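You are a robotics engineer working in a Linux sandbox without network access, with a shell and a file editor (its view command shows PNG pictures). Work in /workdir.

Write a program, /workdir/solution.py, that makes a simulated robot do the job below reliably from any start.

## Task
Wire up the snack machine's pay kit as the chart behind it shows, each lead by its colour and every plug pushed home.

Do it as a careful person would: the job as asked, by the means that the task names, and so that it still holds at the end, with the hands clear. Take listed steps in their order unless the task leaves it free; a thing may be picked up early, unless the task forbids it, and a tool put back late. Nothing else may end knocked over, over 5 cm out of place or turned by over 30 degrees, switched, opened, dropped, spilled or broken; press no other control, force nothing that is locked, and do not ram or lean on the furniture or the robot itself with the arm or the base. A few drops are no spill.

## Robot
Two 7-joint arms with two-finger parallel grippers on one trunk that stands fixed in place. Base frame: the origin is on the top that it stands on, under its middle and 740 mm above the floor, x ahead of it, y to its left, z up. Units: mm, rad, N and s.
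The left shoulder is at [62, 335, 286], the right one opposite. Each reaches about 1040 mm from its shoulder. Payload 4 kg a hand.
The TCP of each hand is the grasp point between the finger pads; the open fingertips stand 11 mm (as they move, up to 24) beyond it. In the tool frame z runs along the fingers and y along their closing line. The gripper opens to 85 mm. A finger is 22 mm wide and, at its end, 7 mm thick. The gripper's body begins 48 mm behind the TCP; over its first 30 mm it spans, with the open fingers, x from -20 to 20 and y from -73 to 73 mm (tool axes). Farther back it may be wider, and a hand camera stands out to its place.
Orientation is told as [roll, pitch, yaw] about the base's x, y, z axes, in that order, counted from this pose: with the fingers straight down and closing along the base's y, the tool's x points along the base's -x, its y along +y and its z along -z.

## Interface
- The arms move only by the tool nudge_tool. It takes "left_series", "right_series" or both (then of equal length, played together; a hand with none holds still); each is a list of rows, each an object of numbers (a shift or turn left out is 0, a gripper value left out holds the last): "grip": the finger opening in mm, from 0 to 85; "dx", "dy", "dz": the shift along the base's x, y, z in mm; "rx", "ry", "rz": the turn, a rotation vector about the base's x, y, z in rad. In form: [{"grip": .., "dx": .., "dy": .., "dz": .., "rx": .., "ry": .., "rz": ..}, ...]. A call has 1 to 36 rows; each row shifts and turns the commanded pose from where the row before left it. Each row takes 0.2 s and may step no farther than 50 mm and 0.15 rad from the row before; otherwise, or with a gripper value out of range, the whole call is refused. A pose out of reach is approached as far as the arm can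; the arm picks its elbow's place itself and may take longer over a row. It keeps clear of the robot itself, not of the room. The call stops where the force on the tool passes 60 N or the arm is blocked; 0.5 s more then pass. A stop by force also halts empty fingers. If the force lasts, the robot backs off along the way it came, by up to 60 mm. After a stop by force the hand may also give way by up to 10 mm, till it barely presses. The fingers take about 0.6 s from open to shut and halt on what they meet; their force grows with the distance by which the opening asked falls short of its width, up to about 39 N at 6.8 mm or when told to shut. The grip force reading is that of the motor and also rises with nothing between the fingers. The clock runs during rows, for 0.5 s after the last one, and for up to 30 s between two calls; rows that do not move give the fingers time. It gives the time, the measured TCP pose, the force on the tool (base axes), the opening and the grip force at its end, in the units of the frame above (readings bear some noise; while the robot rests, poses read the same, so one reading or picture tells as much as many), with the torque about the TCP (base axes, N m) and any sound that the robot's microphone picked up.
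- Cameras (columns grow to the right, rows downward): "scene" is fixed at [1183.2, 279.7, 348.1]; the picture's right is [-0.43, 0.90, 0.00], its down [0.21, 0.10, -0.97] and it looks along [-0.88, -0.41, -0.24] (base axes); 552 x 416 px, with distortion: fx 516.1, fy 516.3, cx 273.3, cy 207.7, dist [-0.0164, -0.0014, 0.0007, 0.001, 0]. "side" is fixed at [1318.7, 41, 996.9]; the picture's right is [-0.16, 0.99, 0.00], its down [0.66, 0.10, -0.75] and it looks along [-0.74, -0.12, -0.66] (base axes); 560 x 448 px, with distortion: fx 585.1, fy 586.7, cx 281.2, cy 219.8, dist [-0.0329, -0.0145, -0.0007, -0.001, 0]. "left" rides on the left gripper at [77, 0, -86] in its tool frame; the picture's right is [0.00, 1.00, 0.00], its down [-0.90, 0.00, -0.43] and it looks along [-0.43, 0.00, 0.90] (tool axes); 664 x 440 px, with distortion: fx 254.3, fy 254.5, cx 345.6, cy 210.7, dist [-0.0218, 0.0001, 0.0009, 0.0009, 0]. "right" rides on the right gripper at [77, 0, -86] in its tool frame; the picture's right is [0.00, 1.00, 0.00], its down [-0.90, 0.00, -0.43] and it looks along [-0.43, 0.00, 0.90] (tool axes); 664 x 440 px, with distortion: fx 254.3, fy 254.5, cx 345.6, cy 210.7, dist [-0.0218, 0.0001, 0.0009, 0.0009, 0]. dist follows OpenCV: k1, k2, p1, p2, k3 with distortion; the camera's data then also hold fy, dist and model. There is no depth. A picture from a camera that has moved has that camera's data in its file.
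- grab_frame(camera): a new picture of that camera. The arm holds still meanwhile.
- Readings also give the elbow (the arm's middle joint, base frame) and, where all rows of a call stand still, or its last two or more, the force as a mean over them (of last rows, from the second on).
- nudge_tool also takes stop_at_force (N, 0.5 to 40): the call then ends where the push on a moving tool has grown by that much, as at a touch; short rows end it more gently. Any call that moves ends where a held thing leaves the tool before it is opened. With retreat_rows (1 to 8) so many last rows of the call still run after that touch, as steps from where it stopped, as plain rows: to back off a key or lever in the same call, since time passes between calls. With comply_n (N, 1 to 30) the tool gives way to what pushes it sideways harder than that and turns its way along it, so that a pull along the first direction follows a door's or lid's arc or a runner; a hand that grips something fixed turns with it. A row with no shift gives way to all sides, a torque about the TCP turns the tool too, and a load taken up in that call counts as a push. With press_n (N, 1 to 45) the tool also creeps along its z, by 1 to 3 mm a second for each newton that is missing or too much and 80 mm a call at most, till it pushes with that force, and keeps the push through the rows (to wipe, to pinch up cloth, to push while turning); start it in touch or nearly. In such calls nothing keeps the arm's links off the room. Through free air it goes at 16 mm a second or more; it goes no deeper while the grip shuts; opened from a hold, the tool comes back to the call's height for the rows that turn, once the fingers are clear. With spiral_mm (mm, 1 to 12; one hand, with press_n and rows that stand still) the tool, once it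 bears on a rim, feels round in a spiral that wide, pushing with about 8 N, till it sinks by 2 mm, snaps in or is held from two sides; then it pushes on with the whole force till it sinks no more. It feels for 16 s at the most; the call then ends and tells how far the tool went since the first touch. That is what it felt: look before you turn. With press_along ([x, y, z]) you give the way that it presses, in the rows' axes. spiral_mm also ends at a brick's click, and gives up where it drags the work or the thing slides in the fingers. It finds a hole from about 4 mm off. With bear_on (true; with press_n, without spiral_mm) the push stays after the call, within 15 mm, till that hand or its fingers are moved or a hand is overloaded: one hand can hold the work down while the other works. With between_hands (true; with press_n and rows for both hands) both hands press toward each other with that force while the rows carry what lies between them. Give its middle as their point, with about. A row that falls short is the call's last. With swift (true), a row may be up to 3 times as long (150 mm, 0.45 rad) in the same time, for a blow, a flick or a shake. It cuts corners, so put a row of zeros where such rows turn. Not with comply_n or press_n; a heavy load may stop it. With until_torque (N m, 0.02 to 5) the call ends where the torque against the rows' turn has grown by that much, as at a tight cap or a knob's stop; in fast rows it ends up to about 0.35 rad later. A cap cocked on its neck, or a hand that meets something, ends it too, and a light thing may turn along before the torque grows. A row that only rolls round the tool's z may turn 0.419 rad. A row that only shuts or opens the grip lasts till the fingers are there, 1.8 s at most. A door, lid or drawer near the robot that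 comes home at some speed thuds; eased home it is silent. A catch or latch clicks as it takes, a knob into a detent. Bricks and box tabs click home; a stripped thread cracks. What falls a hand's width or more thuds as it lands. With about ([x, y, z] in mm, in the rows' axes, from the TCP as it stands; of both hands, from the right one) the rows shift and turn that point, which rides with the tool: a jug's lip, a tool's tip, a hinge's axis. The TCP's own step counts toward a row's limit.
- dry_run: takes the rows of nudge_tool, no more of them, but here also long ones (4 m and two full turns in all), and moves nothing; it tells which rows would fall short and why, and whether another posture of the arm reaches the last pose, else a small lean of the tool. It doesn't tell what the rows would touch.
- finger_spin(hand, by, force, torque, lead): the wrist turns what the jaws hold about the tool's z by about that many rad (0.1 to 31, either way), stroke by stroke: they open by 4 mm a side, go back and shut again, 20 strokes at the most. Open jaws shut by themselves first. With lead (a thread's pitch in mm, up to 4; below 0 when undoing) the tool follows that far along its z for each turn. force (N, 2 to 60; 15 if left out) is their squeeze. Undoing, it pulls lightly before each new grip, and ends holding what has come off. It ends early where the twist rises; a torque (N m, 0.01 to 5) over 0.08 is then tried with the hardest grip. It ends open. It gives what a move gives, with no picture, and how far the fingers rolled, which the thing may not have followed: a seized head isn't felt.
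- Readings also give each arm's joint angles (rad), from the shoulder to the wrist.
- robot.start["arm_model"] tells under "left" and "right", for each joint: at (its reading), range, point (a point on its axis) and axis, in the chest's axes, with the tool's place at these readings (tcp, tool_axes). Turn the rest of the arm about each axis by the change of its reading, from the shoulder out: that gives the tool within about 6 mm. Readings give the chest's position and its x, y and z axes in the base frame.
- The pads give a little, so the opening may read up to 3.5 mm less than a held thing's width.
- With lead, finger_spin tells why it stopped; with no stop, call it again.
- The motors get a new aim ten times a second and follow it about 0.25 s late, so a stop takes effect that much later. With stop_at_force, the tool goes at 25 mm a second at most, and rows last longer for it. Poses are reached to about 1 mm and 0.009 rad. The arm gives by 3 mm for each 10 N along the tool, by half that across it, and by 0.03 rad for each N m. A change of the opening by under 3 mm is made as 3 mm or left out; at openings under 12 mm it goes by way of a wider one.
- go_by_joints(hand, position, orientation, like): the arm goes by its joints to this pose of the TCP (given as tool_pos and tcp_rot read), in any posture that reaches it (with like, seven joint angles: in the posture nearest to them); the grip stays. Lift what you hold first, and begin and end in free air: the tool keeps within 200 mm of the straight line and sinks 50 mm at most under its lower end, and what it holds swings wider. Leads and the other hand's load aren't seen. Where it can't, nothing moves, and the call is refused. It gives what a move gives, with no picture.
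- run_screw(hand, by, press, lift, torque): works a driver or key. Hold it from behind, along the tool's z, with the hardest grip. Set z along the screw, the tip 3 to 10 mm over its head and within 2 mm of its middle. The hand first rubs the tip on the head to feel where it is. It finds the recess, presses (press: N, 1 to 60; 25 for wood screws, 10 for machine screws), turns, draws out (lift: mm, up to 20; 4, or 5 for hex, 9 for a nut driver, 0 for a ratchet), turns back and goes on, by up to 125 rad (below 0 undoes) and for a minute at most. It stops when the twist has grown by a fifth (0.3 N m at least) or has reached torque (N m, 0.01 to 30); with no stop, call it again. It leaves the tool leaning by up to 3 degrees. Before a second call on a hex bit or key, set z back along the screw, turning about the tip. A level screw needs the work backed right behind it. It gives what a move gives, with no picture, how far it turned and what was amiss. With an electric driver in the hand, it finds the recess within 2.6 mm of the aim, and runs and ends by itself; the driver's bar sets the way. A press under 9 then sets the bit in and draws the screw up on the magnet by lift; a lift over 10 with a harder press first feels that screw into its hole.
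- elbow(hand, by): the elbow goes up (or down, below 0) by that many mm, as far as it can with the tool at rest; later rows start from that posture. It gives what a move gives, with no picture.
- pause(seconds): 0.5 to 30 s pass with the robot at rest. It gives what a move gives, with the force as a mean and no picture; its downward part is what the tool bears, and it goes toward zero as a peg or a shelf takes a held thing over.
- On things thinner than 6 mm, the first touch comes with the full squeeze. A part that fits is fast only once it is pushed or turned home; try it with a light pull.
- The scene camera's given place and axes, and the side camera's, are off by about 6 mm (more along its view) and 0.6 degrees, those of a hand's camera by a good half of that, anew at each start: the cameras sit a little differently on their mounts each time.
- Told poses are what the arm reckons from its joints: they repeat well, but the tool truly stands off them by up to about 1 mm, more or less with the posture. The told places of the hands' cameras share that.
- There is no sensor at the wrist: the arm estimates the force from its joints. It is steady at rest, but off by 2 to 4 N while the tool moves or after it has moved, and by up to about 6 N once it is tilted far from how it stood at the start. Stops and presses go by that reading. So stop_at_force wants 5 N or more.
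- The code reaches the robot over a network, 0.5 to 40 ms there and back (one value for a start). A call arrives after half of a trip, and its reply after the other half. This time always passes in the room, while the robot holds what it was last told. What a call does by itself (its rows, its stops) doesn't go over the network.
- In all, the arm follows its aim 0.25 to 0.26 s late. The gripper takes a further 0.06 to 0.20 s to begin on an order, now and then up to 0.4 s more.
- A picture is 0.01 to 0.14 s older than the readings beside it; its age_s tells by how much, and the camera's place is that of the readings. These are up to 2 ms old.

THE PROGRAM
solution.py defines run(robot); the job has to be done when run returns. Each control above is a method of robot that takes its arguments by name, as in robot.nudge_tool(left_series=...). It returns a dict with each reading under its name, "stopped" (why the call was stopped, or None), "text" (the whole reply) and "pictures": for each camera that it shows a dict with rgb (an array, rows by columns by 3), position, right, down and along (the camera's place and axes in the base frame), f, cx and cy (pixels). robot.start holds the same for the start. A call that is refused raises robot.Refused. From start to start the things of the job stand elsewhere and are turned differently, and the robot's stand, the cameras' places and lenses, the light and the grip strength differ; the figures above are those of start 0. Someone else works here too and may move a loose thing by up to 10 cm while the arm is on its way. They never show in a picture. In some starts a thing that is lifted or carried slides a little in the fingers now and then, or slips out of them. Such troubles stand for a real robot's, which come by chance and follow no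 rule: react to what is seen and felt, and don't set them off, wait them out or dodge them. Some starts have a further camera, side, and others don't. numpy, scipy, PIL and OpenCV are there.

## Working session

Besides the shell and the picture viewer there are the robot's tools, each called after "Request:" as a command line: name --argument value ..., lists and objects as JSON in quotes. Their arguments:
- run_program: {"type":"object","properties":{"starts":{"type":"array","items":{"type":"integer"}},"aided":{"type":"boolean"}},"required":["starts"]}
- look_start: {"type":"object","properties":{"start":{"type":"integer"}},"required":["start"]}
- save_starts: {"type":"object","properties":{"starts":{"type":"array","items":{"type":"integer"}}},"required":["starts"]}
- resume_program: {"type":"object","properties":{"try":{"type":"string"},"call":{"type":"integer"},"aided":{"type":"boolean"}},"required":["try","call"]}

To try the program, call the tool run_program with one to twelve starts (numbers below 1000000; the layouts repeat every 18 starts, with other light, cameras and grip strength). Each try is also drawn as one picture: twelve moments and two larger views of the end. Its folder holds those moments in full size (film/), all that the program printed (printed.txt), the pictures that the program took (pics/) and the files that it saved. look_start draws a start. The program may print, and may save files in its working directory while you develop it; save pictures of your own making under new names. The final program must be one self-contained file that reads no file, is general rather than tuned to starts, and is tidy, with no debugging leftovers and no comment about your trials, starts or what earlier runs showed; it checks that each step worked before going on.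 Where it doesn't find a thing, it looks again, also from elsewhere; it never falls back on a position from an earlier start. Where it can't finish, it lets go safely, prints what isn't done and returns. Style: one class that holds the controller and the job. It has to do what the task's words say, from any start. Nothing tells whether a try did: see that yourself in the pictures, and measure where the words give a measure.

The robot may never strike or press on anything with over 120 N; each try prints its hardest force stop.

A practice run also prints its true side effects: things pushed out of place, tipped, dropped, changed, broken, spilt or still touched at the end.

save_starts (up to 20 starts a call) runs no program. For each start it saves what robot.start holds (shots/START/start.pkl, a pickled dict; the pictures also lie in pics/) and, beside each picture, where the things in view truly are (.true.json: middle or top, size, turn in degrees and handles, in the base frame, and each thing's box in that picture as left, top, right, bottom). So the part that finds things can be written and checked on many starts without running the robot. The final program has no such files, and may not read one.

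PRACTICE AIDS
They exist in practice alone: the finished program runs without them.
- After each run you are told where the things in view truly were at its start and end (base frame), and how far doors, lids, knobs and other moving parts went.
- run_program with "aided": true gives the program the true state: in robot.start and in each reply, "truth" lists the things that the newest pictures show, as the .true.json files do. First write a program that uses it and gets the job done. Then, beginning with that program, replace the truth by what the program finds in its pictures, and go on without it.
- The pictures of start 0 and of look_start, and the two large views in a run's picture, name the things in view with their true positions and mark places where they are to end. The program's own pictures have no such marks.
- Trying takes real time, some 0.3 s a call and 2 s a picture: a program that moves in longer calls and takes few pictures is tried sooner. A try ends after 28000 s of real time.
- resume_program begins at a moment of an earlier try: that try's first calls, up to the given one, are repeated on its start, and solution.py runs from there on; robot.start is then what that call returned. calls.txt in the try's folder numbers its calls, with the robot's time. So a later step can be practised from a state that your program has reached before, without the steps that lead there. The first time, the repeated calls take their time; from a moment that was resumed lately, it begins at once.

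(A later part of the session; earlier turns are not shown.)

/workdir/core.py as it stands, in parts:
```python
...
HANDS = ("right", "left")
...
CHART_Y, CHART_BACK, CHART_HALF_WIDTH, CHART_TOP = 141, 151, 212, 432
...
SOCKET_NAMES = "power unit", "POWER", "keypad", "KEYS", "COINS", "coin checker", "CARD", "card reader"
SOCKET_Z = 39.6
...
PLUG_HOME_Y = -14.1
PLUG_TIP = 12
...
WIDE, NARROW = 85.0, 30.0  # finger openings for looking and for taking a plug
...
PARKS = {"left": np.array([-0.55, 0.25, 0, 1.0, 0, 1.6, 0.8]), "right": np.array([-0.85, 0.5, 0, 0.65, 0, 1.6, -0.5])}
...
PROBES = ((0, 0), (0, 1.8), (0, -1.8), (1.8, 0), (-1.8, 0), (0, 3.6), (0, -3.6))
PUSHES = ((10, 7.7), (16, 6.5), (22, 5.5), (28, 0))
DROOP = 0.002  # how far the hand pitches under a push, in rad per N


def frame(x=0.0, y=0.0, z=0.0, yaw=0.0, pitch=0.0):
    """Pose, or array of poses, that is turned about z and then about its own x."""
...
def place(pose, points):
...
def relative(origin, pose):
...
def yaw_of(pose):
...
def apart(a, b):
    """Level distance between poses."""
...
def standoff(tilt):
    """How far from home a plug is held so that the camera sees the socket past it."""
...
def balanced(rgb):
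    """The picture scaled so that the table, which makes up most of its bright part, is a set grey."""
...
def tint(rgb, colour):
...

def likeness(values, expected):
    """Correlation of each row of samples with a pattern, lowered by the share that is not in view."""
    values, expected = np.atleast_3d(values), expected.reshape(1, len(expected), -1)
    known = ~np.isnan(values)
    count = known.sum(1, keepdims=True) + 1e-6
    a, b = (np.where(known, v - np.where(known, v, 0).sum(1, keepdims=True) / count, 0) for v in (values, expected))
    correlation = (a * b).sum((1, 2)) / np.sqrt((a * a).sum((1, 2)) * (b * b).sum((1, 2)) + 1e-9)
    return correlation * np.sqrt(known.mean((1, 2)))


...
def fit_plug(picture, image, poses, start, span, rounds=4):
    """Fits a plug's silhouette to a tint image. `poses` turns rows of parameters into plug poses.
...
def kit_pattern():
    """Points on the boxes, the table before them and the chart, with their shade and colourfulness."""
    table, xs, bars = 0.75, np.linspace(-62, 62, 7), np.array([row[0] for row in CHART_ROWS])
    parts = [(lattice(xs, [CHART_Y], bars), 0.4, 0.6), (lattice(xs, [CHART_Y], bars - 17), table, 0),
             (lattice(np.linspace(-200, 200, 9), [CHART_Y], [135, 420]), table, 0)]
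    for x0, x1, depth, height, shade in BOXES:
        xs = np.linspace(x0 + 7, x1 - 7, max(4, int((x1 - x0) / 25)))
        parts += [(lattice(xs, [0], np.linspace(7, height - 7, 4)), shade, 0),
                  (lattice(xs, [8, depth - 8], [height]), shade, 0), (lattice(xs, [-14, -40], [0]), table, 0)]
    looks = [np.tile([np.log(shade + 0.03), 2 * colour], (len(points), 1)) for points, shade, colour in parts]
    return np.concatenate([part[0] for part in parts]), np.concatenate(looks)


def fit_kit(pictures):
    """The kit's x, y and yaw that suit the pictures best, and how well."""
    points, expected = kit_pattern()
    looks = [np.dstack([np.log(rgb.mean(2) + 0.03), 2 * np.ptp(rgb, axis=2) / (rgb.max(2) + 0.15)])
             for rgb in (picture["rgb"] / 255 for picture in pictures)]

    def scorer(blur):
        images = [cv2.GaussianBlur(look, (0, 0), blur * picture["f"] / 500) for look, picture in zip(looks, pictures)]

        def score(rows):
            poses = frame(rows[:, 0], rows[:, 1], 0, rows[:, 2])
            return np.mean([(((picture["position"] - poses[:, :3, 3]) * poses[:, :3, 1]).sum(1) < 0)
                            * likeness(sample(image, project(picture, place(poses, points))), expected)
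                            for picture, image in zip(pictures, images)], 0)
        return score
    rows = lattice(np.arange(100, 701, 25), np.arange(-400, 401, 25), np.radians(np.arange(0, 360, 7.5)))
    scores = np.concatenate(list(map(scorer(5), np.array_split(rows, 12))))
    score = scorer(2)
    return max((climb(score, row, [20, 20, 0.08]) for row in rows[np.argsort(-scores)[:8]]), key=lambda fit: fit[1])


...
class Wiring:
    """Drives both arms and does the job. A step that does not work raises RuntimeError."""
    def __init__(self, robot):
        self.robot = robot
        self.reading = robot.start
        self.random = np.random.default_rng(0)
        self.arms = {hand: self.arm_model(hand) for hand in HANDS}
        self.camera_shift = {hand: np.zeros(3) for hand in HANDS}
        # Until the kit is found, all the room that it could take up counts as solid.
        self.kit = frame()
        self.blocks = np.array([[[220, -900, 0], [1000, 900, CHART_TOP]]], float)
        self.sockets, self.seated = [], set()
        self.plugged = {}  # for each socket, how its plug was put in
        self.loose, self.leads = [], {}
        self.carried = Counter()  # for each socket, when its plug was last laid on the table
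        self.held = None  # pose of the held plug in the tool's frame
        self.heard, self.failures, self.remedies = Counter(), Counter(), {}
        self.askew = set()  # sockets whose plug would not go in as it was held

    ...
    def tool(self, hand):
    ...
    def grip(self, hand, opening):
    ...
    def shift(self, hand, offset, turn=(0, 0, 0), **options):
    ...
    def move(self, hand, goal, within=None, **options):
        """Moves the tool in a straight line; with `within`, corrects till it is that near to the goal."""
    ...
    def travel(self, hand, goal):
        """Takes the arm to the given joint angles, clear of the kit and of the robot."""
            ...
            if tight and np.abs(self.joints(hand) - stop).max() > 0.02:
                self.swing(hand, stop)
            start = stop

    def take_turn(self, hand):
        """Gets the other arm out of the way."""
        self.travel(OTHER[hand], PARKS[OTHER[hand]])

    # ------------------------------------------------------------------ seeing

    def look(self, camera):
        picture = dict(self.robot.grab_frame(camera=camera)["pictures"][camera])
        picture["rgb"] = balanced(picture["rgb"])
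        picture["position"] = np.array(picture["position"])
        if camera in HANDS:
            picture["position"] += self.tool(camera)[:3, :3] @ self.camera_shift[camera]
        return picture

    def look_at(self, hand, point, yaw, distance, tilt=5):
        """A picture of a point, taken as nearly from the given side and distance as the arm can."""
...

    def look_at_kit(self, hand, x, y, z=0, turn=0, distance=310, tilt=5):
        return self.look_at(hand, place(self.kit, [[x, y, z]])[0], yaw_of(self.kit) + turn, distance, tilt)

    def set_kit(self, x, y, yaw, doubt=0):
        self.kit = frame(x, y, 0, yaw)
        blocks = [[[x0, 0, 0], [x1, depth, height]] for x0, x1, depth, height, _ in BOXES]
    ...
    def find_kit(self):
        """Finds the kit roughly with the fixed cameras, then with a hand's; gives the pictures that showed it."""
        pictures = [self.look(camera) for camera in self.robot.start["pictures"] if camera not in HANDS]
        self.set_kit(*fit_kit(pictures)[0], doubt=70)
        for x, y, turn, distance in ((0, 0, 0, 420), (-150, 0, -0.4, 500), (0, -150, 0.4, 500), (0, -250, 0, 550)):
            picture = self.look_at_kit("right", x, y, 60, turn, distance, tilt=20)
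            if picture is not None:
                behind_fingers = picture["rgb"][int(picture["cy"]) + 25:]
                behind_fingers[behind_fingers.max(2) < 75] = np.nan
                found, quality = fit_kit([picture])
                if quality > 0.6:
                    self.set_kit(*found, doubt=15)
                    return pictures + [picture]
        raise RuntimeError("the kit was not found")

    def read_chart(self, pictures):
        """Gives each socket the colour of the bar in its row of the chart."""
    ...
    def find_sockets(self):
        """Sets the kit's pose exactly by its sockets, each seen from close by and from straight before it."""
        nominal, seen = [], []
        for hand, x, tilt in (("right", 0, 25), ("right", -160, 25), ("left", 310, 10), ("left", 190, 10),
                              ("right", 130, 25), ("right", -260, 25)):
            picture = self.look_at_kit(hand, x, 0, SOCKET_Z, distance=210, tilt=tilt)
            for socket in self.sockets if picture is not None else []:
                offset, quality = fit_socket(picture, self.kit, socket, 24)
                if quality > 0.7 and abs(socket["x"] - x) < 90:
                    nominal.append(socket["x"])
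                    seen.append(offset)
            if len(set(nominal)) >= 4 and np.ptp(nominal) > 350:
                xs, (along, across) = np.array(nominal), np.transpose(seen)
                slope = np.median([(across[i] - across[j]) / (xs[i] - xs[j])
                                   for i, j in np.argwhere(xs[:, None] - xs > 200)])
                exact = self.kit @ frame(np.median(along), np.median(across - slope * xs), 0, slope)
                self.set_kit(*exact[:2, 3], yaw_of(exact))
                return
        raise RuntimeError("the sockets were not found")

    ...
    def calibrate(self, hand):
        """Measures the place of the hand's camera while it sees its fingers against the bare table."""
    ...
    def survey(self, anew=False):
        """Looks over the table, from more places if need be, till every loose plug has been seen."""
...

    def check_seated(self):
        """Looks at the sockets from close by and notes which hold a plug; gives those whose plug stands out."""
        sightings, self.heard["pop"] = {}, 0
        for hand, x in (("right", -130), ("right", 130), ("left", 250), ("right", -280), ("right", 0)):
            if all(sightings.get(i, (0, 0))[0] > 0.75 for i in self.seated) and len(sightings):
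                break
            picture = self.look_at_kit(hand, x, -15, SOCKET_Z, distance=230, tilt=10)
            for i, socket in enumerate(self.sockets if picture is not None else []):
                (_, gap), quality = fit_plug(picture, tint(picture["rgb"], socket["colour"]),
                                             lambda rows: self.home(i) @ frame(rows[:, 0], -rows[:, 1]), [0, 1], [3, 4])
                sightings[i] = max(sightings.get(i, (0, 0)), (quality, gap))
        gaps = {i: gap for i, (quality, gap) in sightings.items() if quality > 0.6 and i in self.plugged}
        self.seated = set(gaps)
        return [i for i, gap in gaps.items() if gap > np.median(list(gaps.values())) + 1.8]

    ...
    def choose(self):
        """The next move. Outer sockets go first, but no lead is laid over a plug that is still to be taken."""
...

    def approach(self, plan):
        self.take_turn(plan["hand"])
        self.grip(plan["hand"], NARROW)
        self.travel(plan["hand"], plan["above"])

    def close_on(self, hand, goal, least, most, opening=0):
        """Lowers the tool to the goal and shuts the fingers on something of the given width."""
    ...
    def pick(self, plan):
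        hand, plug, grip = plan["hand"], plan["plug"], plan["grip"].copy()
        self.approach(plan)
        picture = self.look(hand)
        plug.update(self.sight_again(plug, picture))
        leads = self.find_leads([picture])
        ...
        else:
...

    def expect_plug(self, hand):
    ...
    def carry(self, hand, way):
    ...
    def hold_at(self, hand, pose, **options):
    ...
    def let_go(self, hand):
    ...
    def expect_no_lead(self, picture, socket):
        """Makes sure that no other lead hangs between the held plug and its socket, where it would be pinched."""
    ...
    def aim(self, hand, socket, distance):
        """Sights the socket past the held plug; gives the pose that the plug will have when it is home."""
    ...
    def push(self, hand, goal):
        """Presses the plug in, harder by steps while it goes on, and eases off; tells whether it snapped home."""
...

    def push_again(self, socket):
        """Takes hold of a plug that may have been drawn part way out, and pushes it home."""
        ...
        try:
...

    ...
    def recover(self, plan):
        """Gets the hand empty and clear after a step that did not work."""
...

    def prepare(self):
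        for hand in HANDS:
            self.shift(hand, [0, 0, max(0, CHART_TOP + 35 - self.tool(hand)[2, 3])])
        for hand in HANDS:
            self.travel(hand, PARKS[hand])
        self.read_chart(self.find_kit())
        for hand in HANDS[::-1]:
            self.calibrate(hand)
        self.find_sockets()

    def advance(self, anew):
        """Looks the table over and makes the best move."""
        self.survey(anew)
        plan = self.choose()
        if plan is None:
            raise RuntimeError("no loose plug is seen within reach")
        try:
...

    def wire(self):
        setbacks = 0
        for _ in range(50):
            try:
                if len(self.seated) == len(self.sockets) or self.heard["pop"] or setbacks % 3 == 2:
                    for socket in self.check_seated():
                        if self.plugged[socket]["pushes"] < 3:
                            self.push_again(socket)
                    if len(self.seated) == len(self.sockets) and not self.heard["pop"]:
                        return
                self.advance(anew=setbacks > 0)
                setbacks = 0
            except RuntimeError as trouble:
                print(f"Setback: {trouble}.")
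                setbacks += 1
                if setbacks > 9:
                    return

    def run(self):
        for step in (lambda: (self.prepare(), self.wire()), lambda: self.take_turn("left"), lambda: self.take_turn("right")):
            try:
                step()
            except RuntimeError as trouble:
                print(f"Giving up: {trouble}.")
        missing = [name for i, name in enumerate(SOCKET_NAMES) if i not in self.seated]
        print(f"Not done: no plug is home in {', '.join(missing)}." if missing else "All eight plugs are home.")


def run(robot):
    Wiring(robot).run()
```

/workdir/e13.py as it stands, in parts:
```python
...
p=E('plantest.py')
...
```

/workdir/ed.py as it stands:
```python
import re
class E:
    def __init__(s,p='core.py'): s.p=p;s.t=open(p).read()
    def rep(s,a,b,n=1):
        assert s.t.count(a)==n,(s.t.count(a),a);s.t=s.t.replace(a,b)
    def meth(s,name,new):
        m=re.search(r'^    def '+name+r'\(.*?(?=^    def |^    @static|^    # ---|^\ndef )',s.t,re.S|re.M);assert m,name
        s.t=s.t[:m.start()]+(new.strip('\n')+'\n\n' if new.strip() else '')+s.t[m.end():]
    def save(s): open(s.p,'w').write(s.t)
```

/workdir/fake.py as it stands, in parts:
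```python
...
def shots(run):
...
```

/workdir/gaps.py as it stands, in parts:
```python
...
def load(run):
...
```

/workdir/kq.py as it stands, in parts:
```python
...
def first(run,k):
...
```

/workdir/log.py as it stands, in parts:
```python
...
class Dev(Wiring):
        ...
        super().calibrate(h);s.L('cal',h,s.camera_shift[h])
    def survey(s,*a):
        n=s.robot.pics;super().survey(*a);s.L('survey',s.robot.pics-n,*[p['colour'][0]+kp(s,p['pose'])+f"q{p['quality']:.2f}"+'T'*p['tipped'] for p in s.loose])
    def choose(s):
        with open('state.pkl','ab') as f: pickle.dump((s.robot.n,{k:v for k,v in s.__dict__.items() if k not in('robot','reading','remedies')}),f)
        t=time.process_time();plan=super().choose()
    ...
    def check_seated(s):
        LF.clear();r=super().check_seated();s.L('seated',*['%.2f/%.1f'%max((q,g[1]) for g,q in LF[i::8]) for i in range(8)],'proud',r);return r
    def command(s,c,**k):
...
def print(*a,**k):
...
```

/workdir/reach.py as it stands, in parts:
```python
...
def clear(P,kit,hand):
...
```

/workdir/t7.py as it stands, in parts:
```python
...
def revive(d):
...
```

View /workdir/v/s.png

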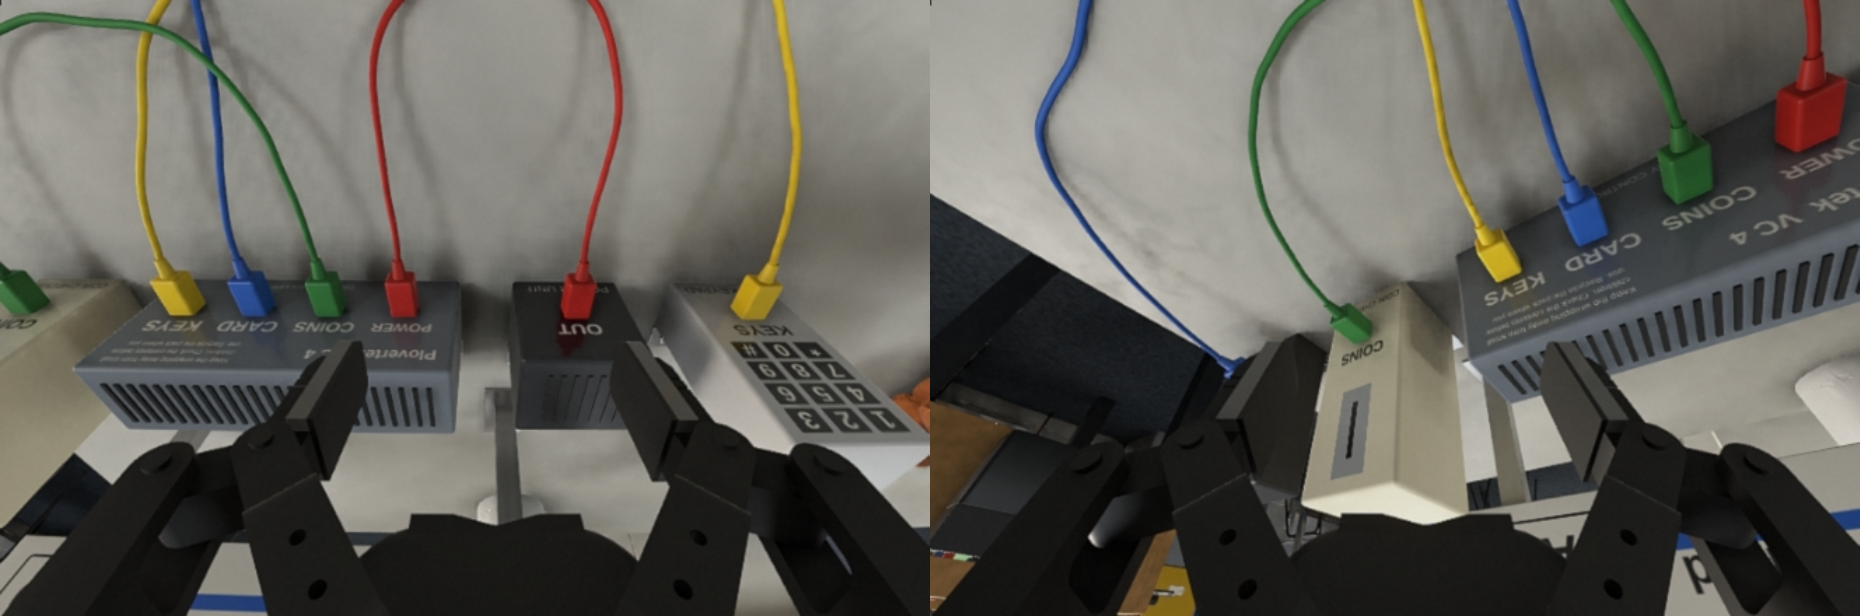

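```bash
cd /workdir && cat rp.py | head -40; cat > pq.py <<'EOF'
from rp import *
import glob,re
X=np.array([-190,-75,-310,75,-25,190,25,310]);C=['red']*2+['yellow']*2+['green']*2+['blue']*2
out={}
for d in sorted(sum((glob.glob('runs/'+a) for a in sys.argv[1:]),[])):
    L=open(d+'/log.txt').read().splitlines();ls=[l for l in L if 'seated' in l]
    if not ls: continue
    n=int(ls[-1][1:].split()[0]);n0=max(int(l[1:].split()[0]) for l in L if 'snap' in l)
    k=np.array(re.findall(r'[-\d.]+',[l for l in L if ' kit ' in l][-1].split('kit')[1]),float);kit=frame(k[0],k[1],0,np.radians(k[2]))
    cal={h:np.array(re.findall(r'[-\d.]+',[l for l in L if ' cal '+h in l][-1].split(h)[1]),float) for h in HANDS}
    res=[]
    with open(d+'/shots.pkl','rb') as f:
        while True:
            try:p=pickle.load(f)
            except EOFError:break
            if not n0<p['n']<=n: continue
            h=p['cam'];p['rgb']=balanced(cv2.imdecode(p.pop('png'),1));R=Rotation.from_euler('xyz',p['read'][h+'_tcp_rot']).as_matrix()*[-1,1,-1]
            p['position']=np.array(p['position'])+R@cal[h];r=[]
            for x,c in zip(X,C):
                (a,g),q=fit_plug(p,tint(p['rgb'],c),lambda rows:kit@frame(x+rows[:,0],PLUG_HOME_Y-rows[:,1],SOCKET_Z),[0,1],[3,4])
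                r.append((q,g,a,np.linalg.norm(p['position']-place(kit,[[x,0,40]])[0])))
            res.append(r)
    out[d[5:]]=np.array(res)
pickle.dump(out,open('pq.pkl','wb'))
EOF
python3 pq.py '028_*' '029_*' '032_*'; python3 - <<'EOF'
import pickle,numpy as np
np.set_printoptions(precision=1,suppress=True,linewidth=200)
X=np.array([-190,-75,-310,75,-25,190,25,310]);o=np.argsort(X)
D=pickle.load(open('/workdir/pq.pkl','rb'))
for k in ('028_start24','029_start43','028_start18','032_start70','032_start45','032_start61'):
    print(k)
    for r in D[k]: print('  ',' '.join(f'{g:5.1f}' if q>.6 else '   - ' for q,g,a,d in r[o]),'|',' '.join(f'{q:.2f}' for q,g,a,d in r[o]))
EOF
```

```text
"""rp.py RUN n [socket_x]: replay the planner on a saved state"""
from t7 import *
from collections import Counter
def kp(w,p):
    r=relative(w.kit,p);return f"({r[0,3]:.0f},{r[1,3]:.0f},{np.degrees(yaw_of(r)):.0f})"
def show(w,plan):
    if plan is None: return 'None'
    p=plan['plug']
    return f"{p['colour']}{kp(w,p['pose'])}>{w.sockets[p['socket']]['x']} {plan['act'].__name__} {plan['hand']} m{plan['merit']:.0f} h{plan.get('harm',0):.1f} "+(kp(w,plan['spot']) if 'spot' in plan else str((plan['pull']@w.kit[:3,:3]).round()) if 'pull' in plan else '')
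def state(run,n):
    w=revive(next(d for k,d in states(run) if k>=n));w.__dict__.setdefault('carried',Counter());return w
if __name__=='__main__':
    for a in sys.argv[1:]:
        run,n,*x=a.split(':');w=state(run,int(n));H=w.harms()
        if x:
            i=next(i for i,p in enumerate(w.loose) if w.sockets[p['socket']]['x']==int(x[0]))
            print(a,'harms',[(w.sockets[p['socket']]['x'],round(h,1)) for p,h in zip(w.loose,H[i].tolist()) if h>0],show(w,w.plan_onward(w.loose[i])))
        else: print(a,show(w,w.choose()))
028_start24
    -4.4  -3.5  -1.1  -0.8  -0.3   0.7   2.4    -  | 0.95 0.93 0.88 0.92 0.83 0.90 0.64 0.00
      -     -   -3.4  -2.8  -1.8  -1.0   0.5    -  | 0.00 0.00 0.94 0.93 0.92 0.87 0.94 0.46
      -     -     -   -3.7  -2.8  -2.4  -1.5  -0.7 | 0.00 0.00 0.00 0.73 0.89 0.89 0.96 0.80
029_start43
     0.1  -0.4  -0.5  -0.3  -0.2   1.7    -     -  | 0.97 0.96 0.91 0.92 0.84 0.92 0.44 0.00
      -     -   -1.9  -1.7  -1.5   0.7  -2.0    -  | 0.00 0.00 0.94 0.94 0.70 0.87 0.94 0.41
      -     -     -   -0.1  -0.1   2.1  -0.7  -1.6 | 0.00 0.00 0.00 0.94 0.77 0.96 0.95 0.81
028_start18
    -4.6  -3.4  -1.6  -0.9  -0.3   0.4   1.9    -  | 0.89 0.89 0.83 0.85 0.82 0.83 0.61 0.00
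      -     -   -2.6  -2.0  -1.4  -0.7   0.8   1.4 | 0.00 0.11 0.92 0.91 0.86 0.87 0.81 0.79
032_start70
    -1.7  -1.3  -0.9  -0.6  -0.1   0.1    -     -  | 0.96 0.95 0.89 0.91 0.86 0.93 0.43 0.00
      -     -   -1.5  -1.1  -0.2   0.1   1.2    -  | 0.00 0.00 0.68 0.96 0.92 0.87 0.97 0.37
      -     -     -   -1.5  -0.9  -1.1  -0.6  -0.8 | 0.00 0.00 0.00 0.62 0.86 0.89 0.94 0.77
032_start45
    -0.7  -1.2  -1.2  -1.6  -1.6  -1.9  -2.2    -  | 0.92 0.89 0.85 0.87 0.83 0.90 0.64 0.00
      -     -    1.1   0.9   0.5   0.6   0.5   0.2 | 0.00 0.11 0.91 0.95 0.92 0.77 0.85 0.84
032_start61
    -3.7  -3.1  -2.0  -1.7  -1.0  -1.0   0.4    -  | 0.96 0.92 0.86 0.90 0.82 0.87 0.71 0.00
      -     -   -3.6  -3.3  -2.4  -2.0  -1.0    -  | 0.00 0.00 0.92 0.91 0.90 0.83 0.93 0.44
      -     -     -   -4.7  -4.0  -3.4  -1.8  -0.5 | 0.00 0.00 0.00 0.67 0.88 0.93 0.96 0.82
```

```bash
cd /workdir && cat > e19.py <<'EOF'
from ed import E
e=E()
e.rep('''def likeness(values, expected):''','''def trend(xs, ys):
    """Offset and slope of a line through most of the points, by those that lie well apart."""
    slopes = [(ys[i] - ys[j]) / (xs[i] - xs[j]) for i, j in np.argwhere(xs[:, None] - xs > 90)]
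    slope = np.median(slopes) if len(xs) > 3 and slopes else 0.0
    return np.median(ys - slope * xs), slope


def likeness(values, expected):''')
e.rep("np.tile([np.log(shade + 0.03), 2 * colour]","np.tile([np.log(shade + 0.03), colour]")
e.rep("2 * np.ptp(rgb, axis=2)","np.ptp(rgb, axis=2)")
e.rep("rows[np.argsort(-scores)[:8]]","rows[np.argsort(-scores)[:20]]")
e.rep('''        self.sockets, self.seated = [], set()
        self.plugged = {}  # for each socket, how its plug was put in
''','''        self.sockets, self.seated = [], set()
        self.plugged = {}  # for each socket, the plan by which its plug was put in
        self.proud = set()  # sockets whose plug was seen to stand out
        self.unrest = 0  # how far, in mm, views stray from their usual places
''')
e.rep('''        self.heard, self.failures, self.remedies = Counter(), Counter(), {}''','''        self.heard, self.failures, self.mends, self.remedies = Counter(), Counter(), Counter(), {}''')
e.meth('look_at_kit','''
    def look_at_kit(self, hand, x, y, z=0, turn=0, distance=310, tilt=5):
        x, y = np.array([x, y]) + self.unrest * self.random.uniform(-1, 1, 2)
        return self.look_at(hand, place(self.kit, [[x, y, z]])[0], yaw_of(self.kit) + turn, distance, tilt)
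''')
e.rep('''                found, quality = fit_kit([picture])
                if quality > 0.6:
''','''                found, quality = fit_kit([picture])
                off = relative(self.kit, frame(*found[:2], 0, found[2]))
                agrees = apart(off, frame()) < 70 and abs(yaw_of(off)) < 0.07
                if quality > (0.45 if agrees else 0.65):
''')
e.rep('''                xs, (along, across) = np.array(nominal), np.transpose(seen)
                slope = np.median([(across[i] - across[j]) / (xs[i] - xs[j])
                                   for i, j in np.argwhere(xs[:, None] - xs > 200)])
                exact = self.kit @ frame(np.median(along), np.median(across - slope * xs), 0, slope)
''','''                along, across = np.transpose(seen)
                offset, slope = trend(np.array(nominal), across, 200)
                exact = self.kit @ frame(np.median(along), offset, 0, slope)
''')
e.rep("def trend(xs, ys):","def trend(xs, ys, span):")
e.rep("xs[:, None] - xs > 90)","xs[:, None] - xs > span)")
e.rep('by those that lie well apart."""','by pairs that lie over `span` apart."""')
e.meth('check_seated','''
    def sight_seated(self, picture):
        """For each plug seen in its socket: how well it is seen, and how far it stands out from the row of them."""
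        fits = {}
        for i in self.plugged:
            (_, gap), quality = fit_plug(picture, tint(picture["rgb"], self.sockets[i]["colour"]),
                                         lambda rows: self.home(i) @ frame(rows[:, 0], -rows[:, 1]), [0, 1], [3, 4])
            if quality > 0.6:
                fits[i] = self.sockets[i]["x"], gap, quality
        if not fits:
            return {}
        offset, slope = trend(*np.transpose(list(fits.values()))[:2], 90)
        return {i: (quality, (gap - offset - slope * x) * (len(fits) > 3)) for i, (x, gap, quality) in fits.items()}

    def check_seated(self):
        """Looks at the sockets from close by and notes which hold a plug, and which of these plugs stand out."""
        sightings, self.heard["pop"] = {}, 0
        for hand, x in (("right", -130), ("right", 130), ("left", 250), ("right", -280), ("right", 0)):
            if all(sightings.get(i, (0, 0))[0] > 0.75 for i in self.seated):
                break
            picture = self.look_at_kit(hand, x, -15, SOCKET_Z, distance=230, tilt=10)
            for i, seen in self.sight_seated(picture).items() if picture is not None else []:
                sightings[i] = max(sightings.get(i, seen), seen)
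        self.seated = set(sightings)
        self.proud = {i for i, (_, gap) in sightings.items() if gap > 1.3}
''')
e.meth('approach','''
    def approach(self, hand, joints):
        self.take_turn(hand)
        self.grip(hand, NARROW)
        self.travel(hand, joints)
''')
e.rep('''        self.approach(plan)
        picture = self.look(hand)''','''        self.approach(hand, plan["above"])
        picture = self.look(hand)''')
e.rep('''        self.approach(plan)
        self.close_on(hand, plan["tool"], 1, 12)''','''        self.approach(hand, plan["above"])
        self.close_on(hand, plan["tool"], 1, 12)''')
e.meth('plug_in','''
    def insert(self, plan):
        """Feels for the hole with the held plug, pushes it home and lets go."""
        hand, plug, distance = plan["hand"], plan["plug"], standoff(plan["grip"][0])
        self.askew.add(plug["socket"])
        home = self.aim(hand, plug["socket"], distance)
        for x, z in PROBES:
            self.hold_at(hand, home @ frame(x, -PLUG_TIP - 4, z), within=0.3)
            if self.push(hand, home @ frame(x, 0, z)):
                self.seated.add(plug["socket"])
                self.askew.remove(plug["socket"])
                self.plugged[plug["socket"]] = dict(plan, tool=self.tool(hand), held=self.held)
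                return self.let_go(hand)
            self.expect_plug(hand)
        self.hold_at(hand, home @ frame(y=-distance))
        if self.failures[plug["socket"]]:
            self.remedies[plug["socket"]] = self.plan_by_table
        raise RuntimeError(f"the {plug['colour']} plug did not go home")

    def plug_in(self, plan):
        self.pick(plan)
        self.carry(plan["hand"], plan["way"])
        self.insert(plan)
''')
e.meth('push_again','''
    def mend(self, plan):
        """Pushes a plug that stands out. If it does not snap home, something lies behind it, so it is put in anew."""
        hand, socket = plan["hand"], plan["plug"]["socket"]
        self.proud.remove(socket)
        self.mends[socket] += 1
        self.approach(hand, plan["entry"])
        self.close_on(hand, plan["tool"], 15.7, 18)
        self.held = plan["held"]
        if self.push(hand, plan["tool"] @ self.held):
            return self.let_go(hand)
        self.seated.remove(socket)
        self.move(hand, plan["tool"] @ self.held @ frame(y=-standoff(plan["grip"][0])) @ np.linalg.inv(self.held))
        self.insert(plan)
''')
e.meth('prepare','''
    def prepare(self):
        """Clears the view, finds the kit, reads its chart and measures the cameras and the sockets."""
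        for hand in HANDS:
            self.shift(hand, [0, 0, max(0, CHART_TOP + 35 - self.tool(hand)[2, 3])])
        for self.unrest in (0, 25, 45):
            try:
                self.park()
                self.read_chart(self.find_kit())
                for hand in HANDS[::-1]:
                    self.calibrate(hand)
                return self.find_sockets()
            except RuntimeError as trouble:
                print(f"Setback: {trouble}.")
        raise RuntimeError("the kit could not be measured")
''')
e.meth('advance','''
    def next_plan(self, setbacks):
        """What to do next, or None when the job is over."""
        if len(self.seated) == len(self.sockets) or self.heard["pop"] or setbacks % 3 == 2:
            self.check_seated()
        for socket in self.proud:
            if self.mends[socket] < 2:
                return dict(self.plugged[socket], act=self.mend)
        if len(self.seated) == len(self.sockets):
            return None
        self.survey(anew=setbacks > 0)
        plan = self.choose()
        if plan is None:
            raise RuntimeError("no loose plug is seen within reach")
        return plan

    def attempt(self, plan):
        try:
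            plan["act"](plan)
        except RuntimeError:
            socket = plan["plug"]["socket"]
            self.failures[socket] += 1
            if self.failures[socket] % 4 == 0:
                self.remedies[socket] = self.plan_pull
            self.recover(plan)
            raise
''')
e.meth('wire','''
    def wire(self):
        setbacks = 0
        for _ in range(MOST_MOVES):
            self.unrest = 10 * min(setbacks, 3)
            try:
                plan = self.next_plan(setbacks)
                if plan is None:
                    return
                self.attempt(plan)
                setbacks = 0
            except RuntimeError as trouble:
                print(f"Setback: {trouble}.")
                setbacks += 1
                if setbacks > MOST_SETBACKS:
                    raise RuntimeError("nothing more works") from None
''')
e.meth('run','''
    def run(self):
        try:
            self.prepare()
            self.wire()
        except RuntimeError as trouble:
            print(f"Giving up: {trouble}.")
        try:
            self.park()
        except RuntimeError as trouble:
            print(f"The arms stay where they are: {trouble}.")
        missing = [name for i, name in enumerate(SOCKET_NAMES) if i not in self.seated - self.proud]
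        print(f"Not done: no plug is home in {', '.join(missing)}." if missing else "All eight plugs are home.")
''')
e.rep('''    # ------------------------------------------------------------------ seeing
''','''    def park(self):
        """Gets both arms out of the way, the one that is at work first."""
        for hand in sorted(HANDS, key=lambda hand: self.tool(hand)[2, 3]):
            self.travel(hand, PARKS[hand])

    # ------------------------------------------------------------------ seeing
''')
e.rep('''DROOP = 0.002  # how far the hand pitches under a push, in rad per N
''','''DROOP = 0.002  # how far the hand pitches under a push, in rad per N
MOST_MOVES, MOST_SETBACKS = 50, 9  # moves in all, setbacks in a row
''')
e.save()
EOF
python3 e19.py && diff core_032.py core.py | grep -c '^[<>]'; tail -22 core.py; cat exp.py resume.py; cat t7.py | head -30; cat fake.py
```

```text
183
            except RuntimeError as trouble:
                print(f"Setback: {trouble}.")
                setbacks += 1
                if setbacks > MOST_SETBACKS:
                    raise RuntimeError("nothing more works") from None

    def run(self):
        try:
            self.prepare()
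            self.wire()
        except RuntimeError as trouble:
            print(f"Giving up: {trouble}.")
        try:
            self.park()
        except RuntimeError as trouble:
            print(f"The arms stay where they are: {trouble}.")
        missing = [name for i, name in enumerate(SOCKET_NAMES) if i not in self.seated - self.proud]
        print(f"Not done: no plug is home in {', '.join(missing)}." if missing else "All eight plugs are home.")


def run(robot):
    Wiring(robot).run()
def run(robot):
    Dev.prepare=lambda s:None
    revive(robot).run()
"""resume.py RUN N: builds solution.py whose Dev state is that saved last at or before call N of RUN; tail from exp.py"""
import sys,pickle,glob
sys.path.insert(0,'.')
run,n=sys.argv[1],int(sys.argv[2])
st=None
with open(min(glob.glob(f'runs/{run}*/state.pkl'),key=len),'rb') as f:
    while True:
        try:k,d=pickle.load(f)
        except EOFError:break
        if k<=n: st=d;kk=k
print('state of call',kk)
src=''.join(open(p).read() for p in('core.py','dev.py','log.py'))
src+=f"\nSTATE={pickle.dumps(st)!r}\ndef revive(robot):\n    global W\n    W=Dev.__new__(Dev);W.__dict__.update(pickle.loads(STATE));W.robot=Rec(robot);W.robot.n={n};W.reading=robot.start;W.remedies=dict();return W\n"
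open('solution.py','w').write(src+open('exp.py').read())
from fake import *
import sys
C=dict(red=(0,0,220),yellow=(0,190,220),green=(0,150,0),blue=(220,60,0))
def states(run):
    out=[]
    with open(f'runs/{run}/state.pkl','rb') as f:
        while True:
            try:out.append(pickle.load(f))
            except EOFError:return out
def revive(d):
    w=Wiring.__new__(Wiring);w.__dict__.update(d);w.remedies={};return w
def draw(w,tag,model=True):
    im=np.full((190,420,3),255,np.uint8);K=np.linalg.inv(w.kit)
    px=lambda p:np.c_[(p[:,0]+420)/2,(20-p[:,1])/2].astype(int)
    for c in COLOURS:
        if len(w.leads[c]):
            q=px(place(K,w.leads[c]));q=q[(q[:,1]<190)&(q[:,0]>=0)&(q[:,0]<420)];im[q[:,1],q[:,0]]=np.array(C[c])*.4+150
        so=w.sockets_for(c);E=[next((p['pose'] for p in w.loose if p['socket']==i),w.home(i)) for i in so]
        if model: cv=lead_curve(*E,w.sockets[so[0]]['length']);cv2.polylines(im,[px(place(K,np.c_[cv,0*cv[:,0]]))],False,C[c])
        for i in so: cv2.line(im,((w.sockets[i]['x']+420)//2,0),((w.sockets[i]['x']+420)//2,8),C[c],5 if i in w.seated else 1)
    for p in w.loose: cv2.line(im,*px(place(K@p['pose'],[[0,-12,0],[0,12,0]])).tolist(),C[p['colour']],7)
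    cv2.putText(im,tag,(5,180),0,.5,(255,0,255),1);cv2.rectangle(im,(0,0),(419,189),(0,0,0));return im
def sheet(ims):
    while len(ims)%3: ims.append(ims[0]*0)
    cv2.imwrite('v/s.png',np.vstack([np.hstack(ims[i:i+3]) for i in range(0,len(ims),3)]))
if __name__=='__main__':
    ims=[]
    for a in sys.argv[1:]:
        run,*r=a.split(':');S=states(run)
        for n,d in S:
import pickle,numpy as np,cv2,glob
from core import *
np.set_printoptions(precision=2,suppress=True,linewidth=170)
class Fake:
    class Refused(Exception):pass
    def __init__(s,n): s.start=pickle.load(open(f'shots/{n}/start.pkl','rb'))
def shots(run):
    out=[]
    with open(min(glob.glob(f'runs/{run}*/shots.pkl'),key=len),'rb') as f:
        while True:
            try:p=pickle.load(f)
            except EOFError:return out
            p['raw']=cv2.imdecode(p.pop('png'),1);p['rgb']=balanced(p['raw']);p['position']=np.array(p['position']);out.append(p)
import json
def truth(n):
    T={}
    for c in ('side','scene','left','right'):
        for t in json.load(open(f'shots/{n%18}/pics/000_{c}.true.json'))['things']:
            if 'plug' in t['name']: T[(t['name'].split()[0],)+tuple(t['centre'][:2])]=t['yaw']
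    return [(c,x,y,a) for (c,x,y),a in sorted(T.items())]
def reads(run):
    out=[]
    with open(min(glob.glob(f'runs/{run}*/reads.pkl'),key=len),'rb') as f:
        while True:
            try:out.append(pickle.load(f))
            except EOFError:return out
```

```bash
cd /workdir && cat > e20.py <<'EOF'
from ed import E
e=E()
e.rep('''        """Gets both arms out of the way, the one that is at work first."""
        for hand in sorted(HANDS, key=lambda hand: self.tool(hand)[2, 3]):
''','''        for hand in HANDS:
''')
e.rep("> 0.75 for i in self.seated):","> 0.75 for i in self.plugged):")
e.rep('''        self.move(hand, plan["tool"] @ self.held @ frame(y=-standoff(plan["grip"][0])) @ np.linalg.inv(self.held))''','''        self.hold_at(hand, plan["tool"] @ self.held @ frame(y=-standoff(plan["grip"][0])))''')
e.rep('''        for self.unrest in (0, 25, 45):
            try:
''','''        for unrest in (0, 25, 45):
            self.unrest = unrest
            try:
''')
e.save()
e=E('log.py')
e.rep("{k:v for k,v in s.__dict__.items() if k not in('robot','reading','remedies')}","dict({k:v for k,v in s.__dict__.items() if k not in('robot','reading','remedies')},plugged={i:dict(p,act=None) for i,p in s.plugged.items()})")
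e.rep("""        LF.clear();r=super().check_seated();s.L('seated',*['%.2f/%.1f'%max((q,g[1]) for g,q in LF[i::8]) for i in range(8)],'proud',r);return r""","""        s.G={};super().check_seated();s.L('seated',*['%.2f/%.1f'%s.G.get(i,(0,0)) for i in range(8)],'proud',sorted(s.proud))
    def sight_seated(s,p):
        r=super().sight_seated(p)
        for i,v in r.items(): s.G[i]=max(s.G.get(i,v),v)
        return r
    def mend(s,plan):
        s.L('MEND',plan['plug']['socket']);super().mend(plan)""")
e.save()
EOF
python3 e20.py; cp exp.py exp_whole.py; cat > exp.py <<'EOF'
def run(robot):
    Dev.prepare=lambda s:None
    W=revive(robot);W.proud=set();W.unrest=0;W.mends=Counter()
    Dev.expect_no_lead=lambda s,p,so:Wiring.expect_no_lead(s,p,so) if s.mends[3] else None
    W.run()
EOF
python3 resume.py 029_start43 380; grep -n "^379\|^380\|^ *379\|^ *380" runs/029_start43/calls.txt | cut -c1-150
```

```text
state of call 380
379:379 713.8 s go_by_joints
380:380 713.8 s grab_frame
```

Request:
resume_program --try "029_start43" --call 379

```text
start 43: the program crashed; ended at 714 s after 0 calls; force stops 0; side effects: none; picture: runs/034_start43/film.png
truly, at the start (base frame, mm): red lead middle [473.0, -49.0, 3.0]; red plug middle [344.0, -29.0, 8.0], turned 49.0 degrees; red plug middle [436.0, 77.0, 8.0], turned 49.0 degrees; yellow lead middle [517.0, -113.0, 3.0]; yellow plug middle [334.0, -94.0, 8.0], turned 48.0 degrees; yellow plug middle [523.0, 112.0, 8.0], turned 48.0 degrees; green lead middle [716.0, 204.0, 3.0]; green plug middle [641.0, 313.0, 8.0], turned 67.0 degrees; green plug middle [586.0, 185.0, 8.0], turned 67.0 degrees; blue lead middle [783.0, 80.0, -5.0]; blue plug middle [759.0, 282.0, 8.0], turned 50.0 degrees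; blue plug middle [579.0, 68.0, 8.0], turned 50.0 degrees
truly, at the end (base frame, mm): red lead middle [444.0, -4.0, 19.0]; red plug middle [328.0, 33.0, 40.0], turned 45.0 degrees; red plug middle [409.0, 114.0, 40.0], turned 45.0 degrees; yellow lead middle [467.0, -144.0, 8.0]; yellow plug middle [242.0, -50.0, 40.0], turned 45.0 degrees; yellow plug middle [570.0, 15.0, 8.0], turned 45.0 degrees; green lead middle [591.0, 155.0, 42.0]; green plug middle [595.0, 303.0, 40.0], turned 45.0 degrees; green plug middle [443.0, 151.0, 40.0], turned 45.0 degrees; blue lead middle [690.0, 186.0, 14.0]; blue plug middle [681.0, 386.0, 40.0], turned 45.0 degrees; blue plug middle [480.0, 185.0, 40.0], turned 45.0 degrees
Traceback (most recent call last):
  File "solution.py", line 1476, in run
    W.run()
    ~~~~~^^
  File "solution.py", line 1366, in run
    self.wire()
    ~~~~~~~~~^^
  File "solution.py", line 1352, in wire
    plan = self.next_plan(setbacks)
  File "solution.py", line 1330, in next_plan
    self.survey(anew=setbacks > 0)
    ~~~~~~~~~~~^^^^^^^^^^^^^^^^^^^
TypeError: Dev.survey() got an unexpected keyword argument 'anew'
```

```bash
cd /workdir && sed -i 's/def survey(s,\*a):/def survey(s,*a,**k):/; s/super().survey(\*a);/super().survey(*a,**k);/' log.py && python3 resume.py 029_start43 380
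```

```text
state of call 380
```

Request:
resume_program --try "029_start43" --call 379

```text
start 43: the program ran to its end; ended at 911 s after 114 calls; force stops 0; side effects: none; picture: runs/035_start43/film.png
truly, at the start (base frame, mm): red lead middle [473.0, -49.0, 3.0]; red plug middle [344.0, -29.0, 8.0], turned 49.0 degrees; red plug middle [436.0, 77.0, 8.0], turned 49.0 degrees; yellow lead middle [517.0, -113.0, 3.0]; yellow plug middle [334.0, -94.0, 8.0], turned 48.0 degrees; yellow plug middle [523.0, 112.0, 8.0], turned 48.0 degrees; green lead middle [716.0, 204.0, 3.0]; green plug middle [641.0, 313.0, 8.0], turned 67.0 degrees; green plug middle [586.0, 185.0, 8.0], turned 67.0 degrees; blue lead middle [783.0, 80.0, -5.0]; blue plug middle [759.0, 282.0, 8.0], turned 50.0 degrees; blue plug middle [579.0, 68.0, 8.0], turned 50.0 degrees
truly, at the end (base frame, mm): red lead middle [445.0, -4.0, 19.0]; red plug middle [328.0, 33.0, 40.0], turned 45.0 degrees; red plug middle [409.0, 114.0, 40.0], turned 45.0 degrees; yellow lead middle [458.0, -25.0, 15.0]; yellow plug middle [242.0, -50.0, 40.0], turned 45.0 degrees; yellow plug middle [516.0, 219.0, 41.0], turned 45.0 degrees; green lead middle [546.0, 210.0, 52.0]; green plug middle [595.0, 303.0, 40.0], turned 45.0 degrees; green plug middle [443.0, 151.0, 40.0], turned 46.0 degrees; blue lead middle [690.0, 186.0, 14.0]; blue plug middle [681.0, 386.0, 40.0], turned 45.0 degrees; blue plug middle [480.0, 185.0, 40.0], turned 45.0 degrees
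Not done: no plug is home in KEYS.
```

```bash
cd /workdir && cut -c1-170 runs/035_start43/log.txt; python3 - <<'EOF'
from fake import *
S=shots('035_start43');print([(p['n'],p['cam']) for p in S])
ims=[cv2.putText(np.ascontiguousarray(p['raw'][...,::-1]),str(p['n']),(5,20),0,.7,(255,0,255),2) for p in S]
ims=[i for i in ims if i.shape==ims[0].shape][2:11]
cv2.imwrite('v/s.png',np.vstack([np.hstack(ims[i:i+3]) for i in (0,3,6)]))
EOF
```

```text
[381 t714] survey 1 y(-30.2,-200.5,7.2,-0)q0.85
[381 t714] PLAN yellow (-30.2,-200.5,7.2,-0) -> 75 plug_in right [13.   0.   4.   4.5] m14  h0.0/0.0  0s
[393 t731]   inhand [-0.24  1.54  0.04] q0.81 w17.3
[393 t731]   socket 75 [-0.11  1.59] q0.96
[393 t731]   aim (75.1,-14.1,39.6,0)
[397 t736]   nudge {'press_n': 10} (75.1,-19.6,39.6,-0) [-2.01 -8.43  1.1 ] None 
[398 t739]   nudge {'press_n': 16} (75.3,-17.7,39.6,-0) [ -4.51 -16.36   2.7 ] None 
[399 t742]   nudge {'press_n': 22} (75.0,-15.6,39.6,-0) [ -6.46 -22.03   3.8 ] None 
[400 t744]   nudge {'press_n': 28} (75.1,-12.8,39.8,-0) [ -2.76 -27.38   5.2 ] snap 
[401 t747]   nudge {'press_n': 3} (75.2,-13.5,40.4,1) [ 2.35 -3.31  0.8 ] None 
[416 t770] seated 0.96/-0.0 0.95/-0.1 0.98/0.1 0.94/1.8 0.95/0.0 0.96/-0.1 0.83/0.0 0.81/0.0 proud [3]
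[416 t770] MEND 3
[425 t790]   nudge {'press_n': 10} (75.5,-13.9,40.9,0) [-1.58 -9.55  3.9 ] None 
[426 t792]   nudge {'press_n': 16} (75.5,-13.6,40.8,0) [ -3.8  -16.64   4.4 ] None 
[427 t795]   nudge {'press_n': 22} (75.5,-12.8,41.0,0) [ -2.71 -22.08   4.2 ] None 
[428 t797]   nudge {'press_n': 28} (75.4,-12.8,40.9,0) [ -3.6  -27.38   5.9 ] None 
[429 t800]   nudge {'press_n': 3} (75.2,-13.4,41.1,1) [ 5.04 -3.16  1.  ] None 
[430 t801]   nudge {} (73.3,-41.9,39.8,1) [0.  0.  1.9] pop 
[432 t802]   inhand [-0.19 -2.01  0.05] q0.82 w16.9
[432 t802]   socket 75 [-0.03  1.49] q0.97
[432 t802]   aim (75.2,-10.6,39.6,0)
[436 t807]   nudge {'press_n': 10} (75.0,-16.5,40.6,-0) [-2.78 -9.35  2.7 ] None 
[437 t810]   nudge {'press_n': 16} (75.3,-15.4,40.8,-0) [ -4.02 -15.86   4.6 ] None 
[438 t812]   nudge {'press_n': 22} (75.2,-13.0,40.7,0) [ -6.25 -22.52   5.1 ] None 
[439 t815]   nudge {'press_n': 28} (74.8,-12.4,41.1,-1) [ -5.94 -27.18   5.4 ] snap 
[440 t817]   nudge {'press_n': 3} (75.2,-13.8,40.8,1) [ 2.28 -2.96  1.9 ] None 
[454 t839] seated 0.96/-0.0 0.94/-0.3 0.97/0.0 0.96/2.8 0.95/0.0 0.96/-0.3 0.86/-0.0 0.81/-0.2 proud [3]
[454 t839] MEND 3
[463 t858]   nudge {'press_n': 10} (75.4,-13.8,40.2,1) [ -3.48 -10.48   2.5 ] None 
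[464 t860]   nudge {'press_n': 16} (75.4,-12.3,40.2,1) [ -3.17 -15.71   2.  ] None 
[465 t863]   nudge {'press_n': 22} (75.5,-12.0,40.5,0) [ -4.62 -21.87   2.1 ] None 
[466 t866]   nudge {'press_n': 28} (75.6,-12.0,40.5,1) [ -5.66 -26.05   5.2 ] None 
[467 t868]   nudge {'press_n': 3} (75.6,-12.3,40.3,2) [ 2.49 -3.03  0.8 ] None 
[468 t869]   nudge {} (74.3,-39.8,42.3,1) [0.35 0.64 1.4 ] pop 
[471 t871]   inhand [-0.21 -1.71  0.04] q0.82 w16.9
[471 t871]   socket 75 [-0.03  1.35] q0.97
[471 t871]   aim (75.2,-11.0,39.6,0)
[475 t877]   nudge {'press_n': 10} (75.3,-16.5,40.0,0) [-2.08 -8.5   2.6 ] None 
[476 t879]   nudge {'press_n': 16} (74.9,-15.0,40.0,-0) [ -3.17 -15.86   2.8 ] None 
[477 t882]   nudge {'press_n': 22} (75.0,-12.7,40.0,-1) [ -5.68 -22.09   3.8 ] None 
[478 t884]   nudge {'press_n': 28} (74.6,-10.7,40.2,-0) [ -3.74 -27.67   5.8 ] snap 
[479 t887]   nudge {'press_n': 3} (75.3,-13.0,40.3,1) [ 1.22 -3.46  2.2 ] None 
[493 t909] seated 0.96/-0.1 0.94/-0.1 0.97/0.2 0.97/2.9 0.94/-0.0 0.97/0.3 0.87/0.2 0.82/-0.1 proud [3]
[494 t911] PRINT Not done: no plug is home in KEYS.
[(381, 'right'), (384, 'right'), (393, 'right'), (407, 'right'), (410, 'right'), (416, 'left'), (432, 'right'), (446, 'right'), (449, 'right'), (454, 'left'), (471, 'right'), (485, 'right'), (488, 'right'), (493, 'left')]
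```

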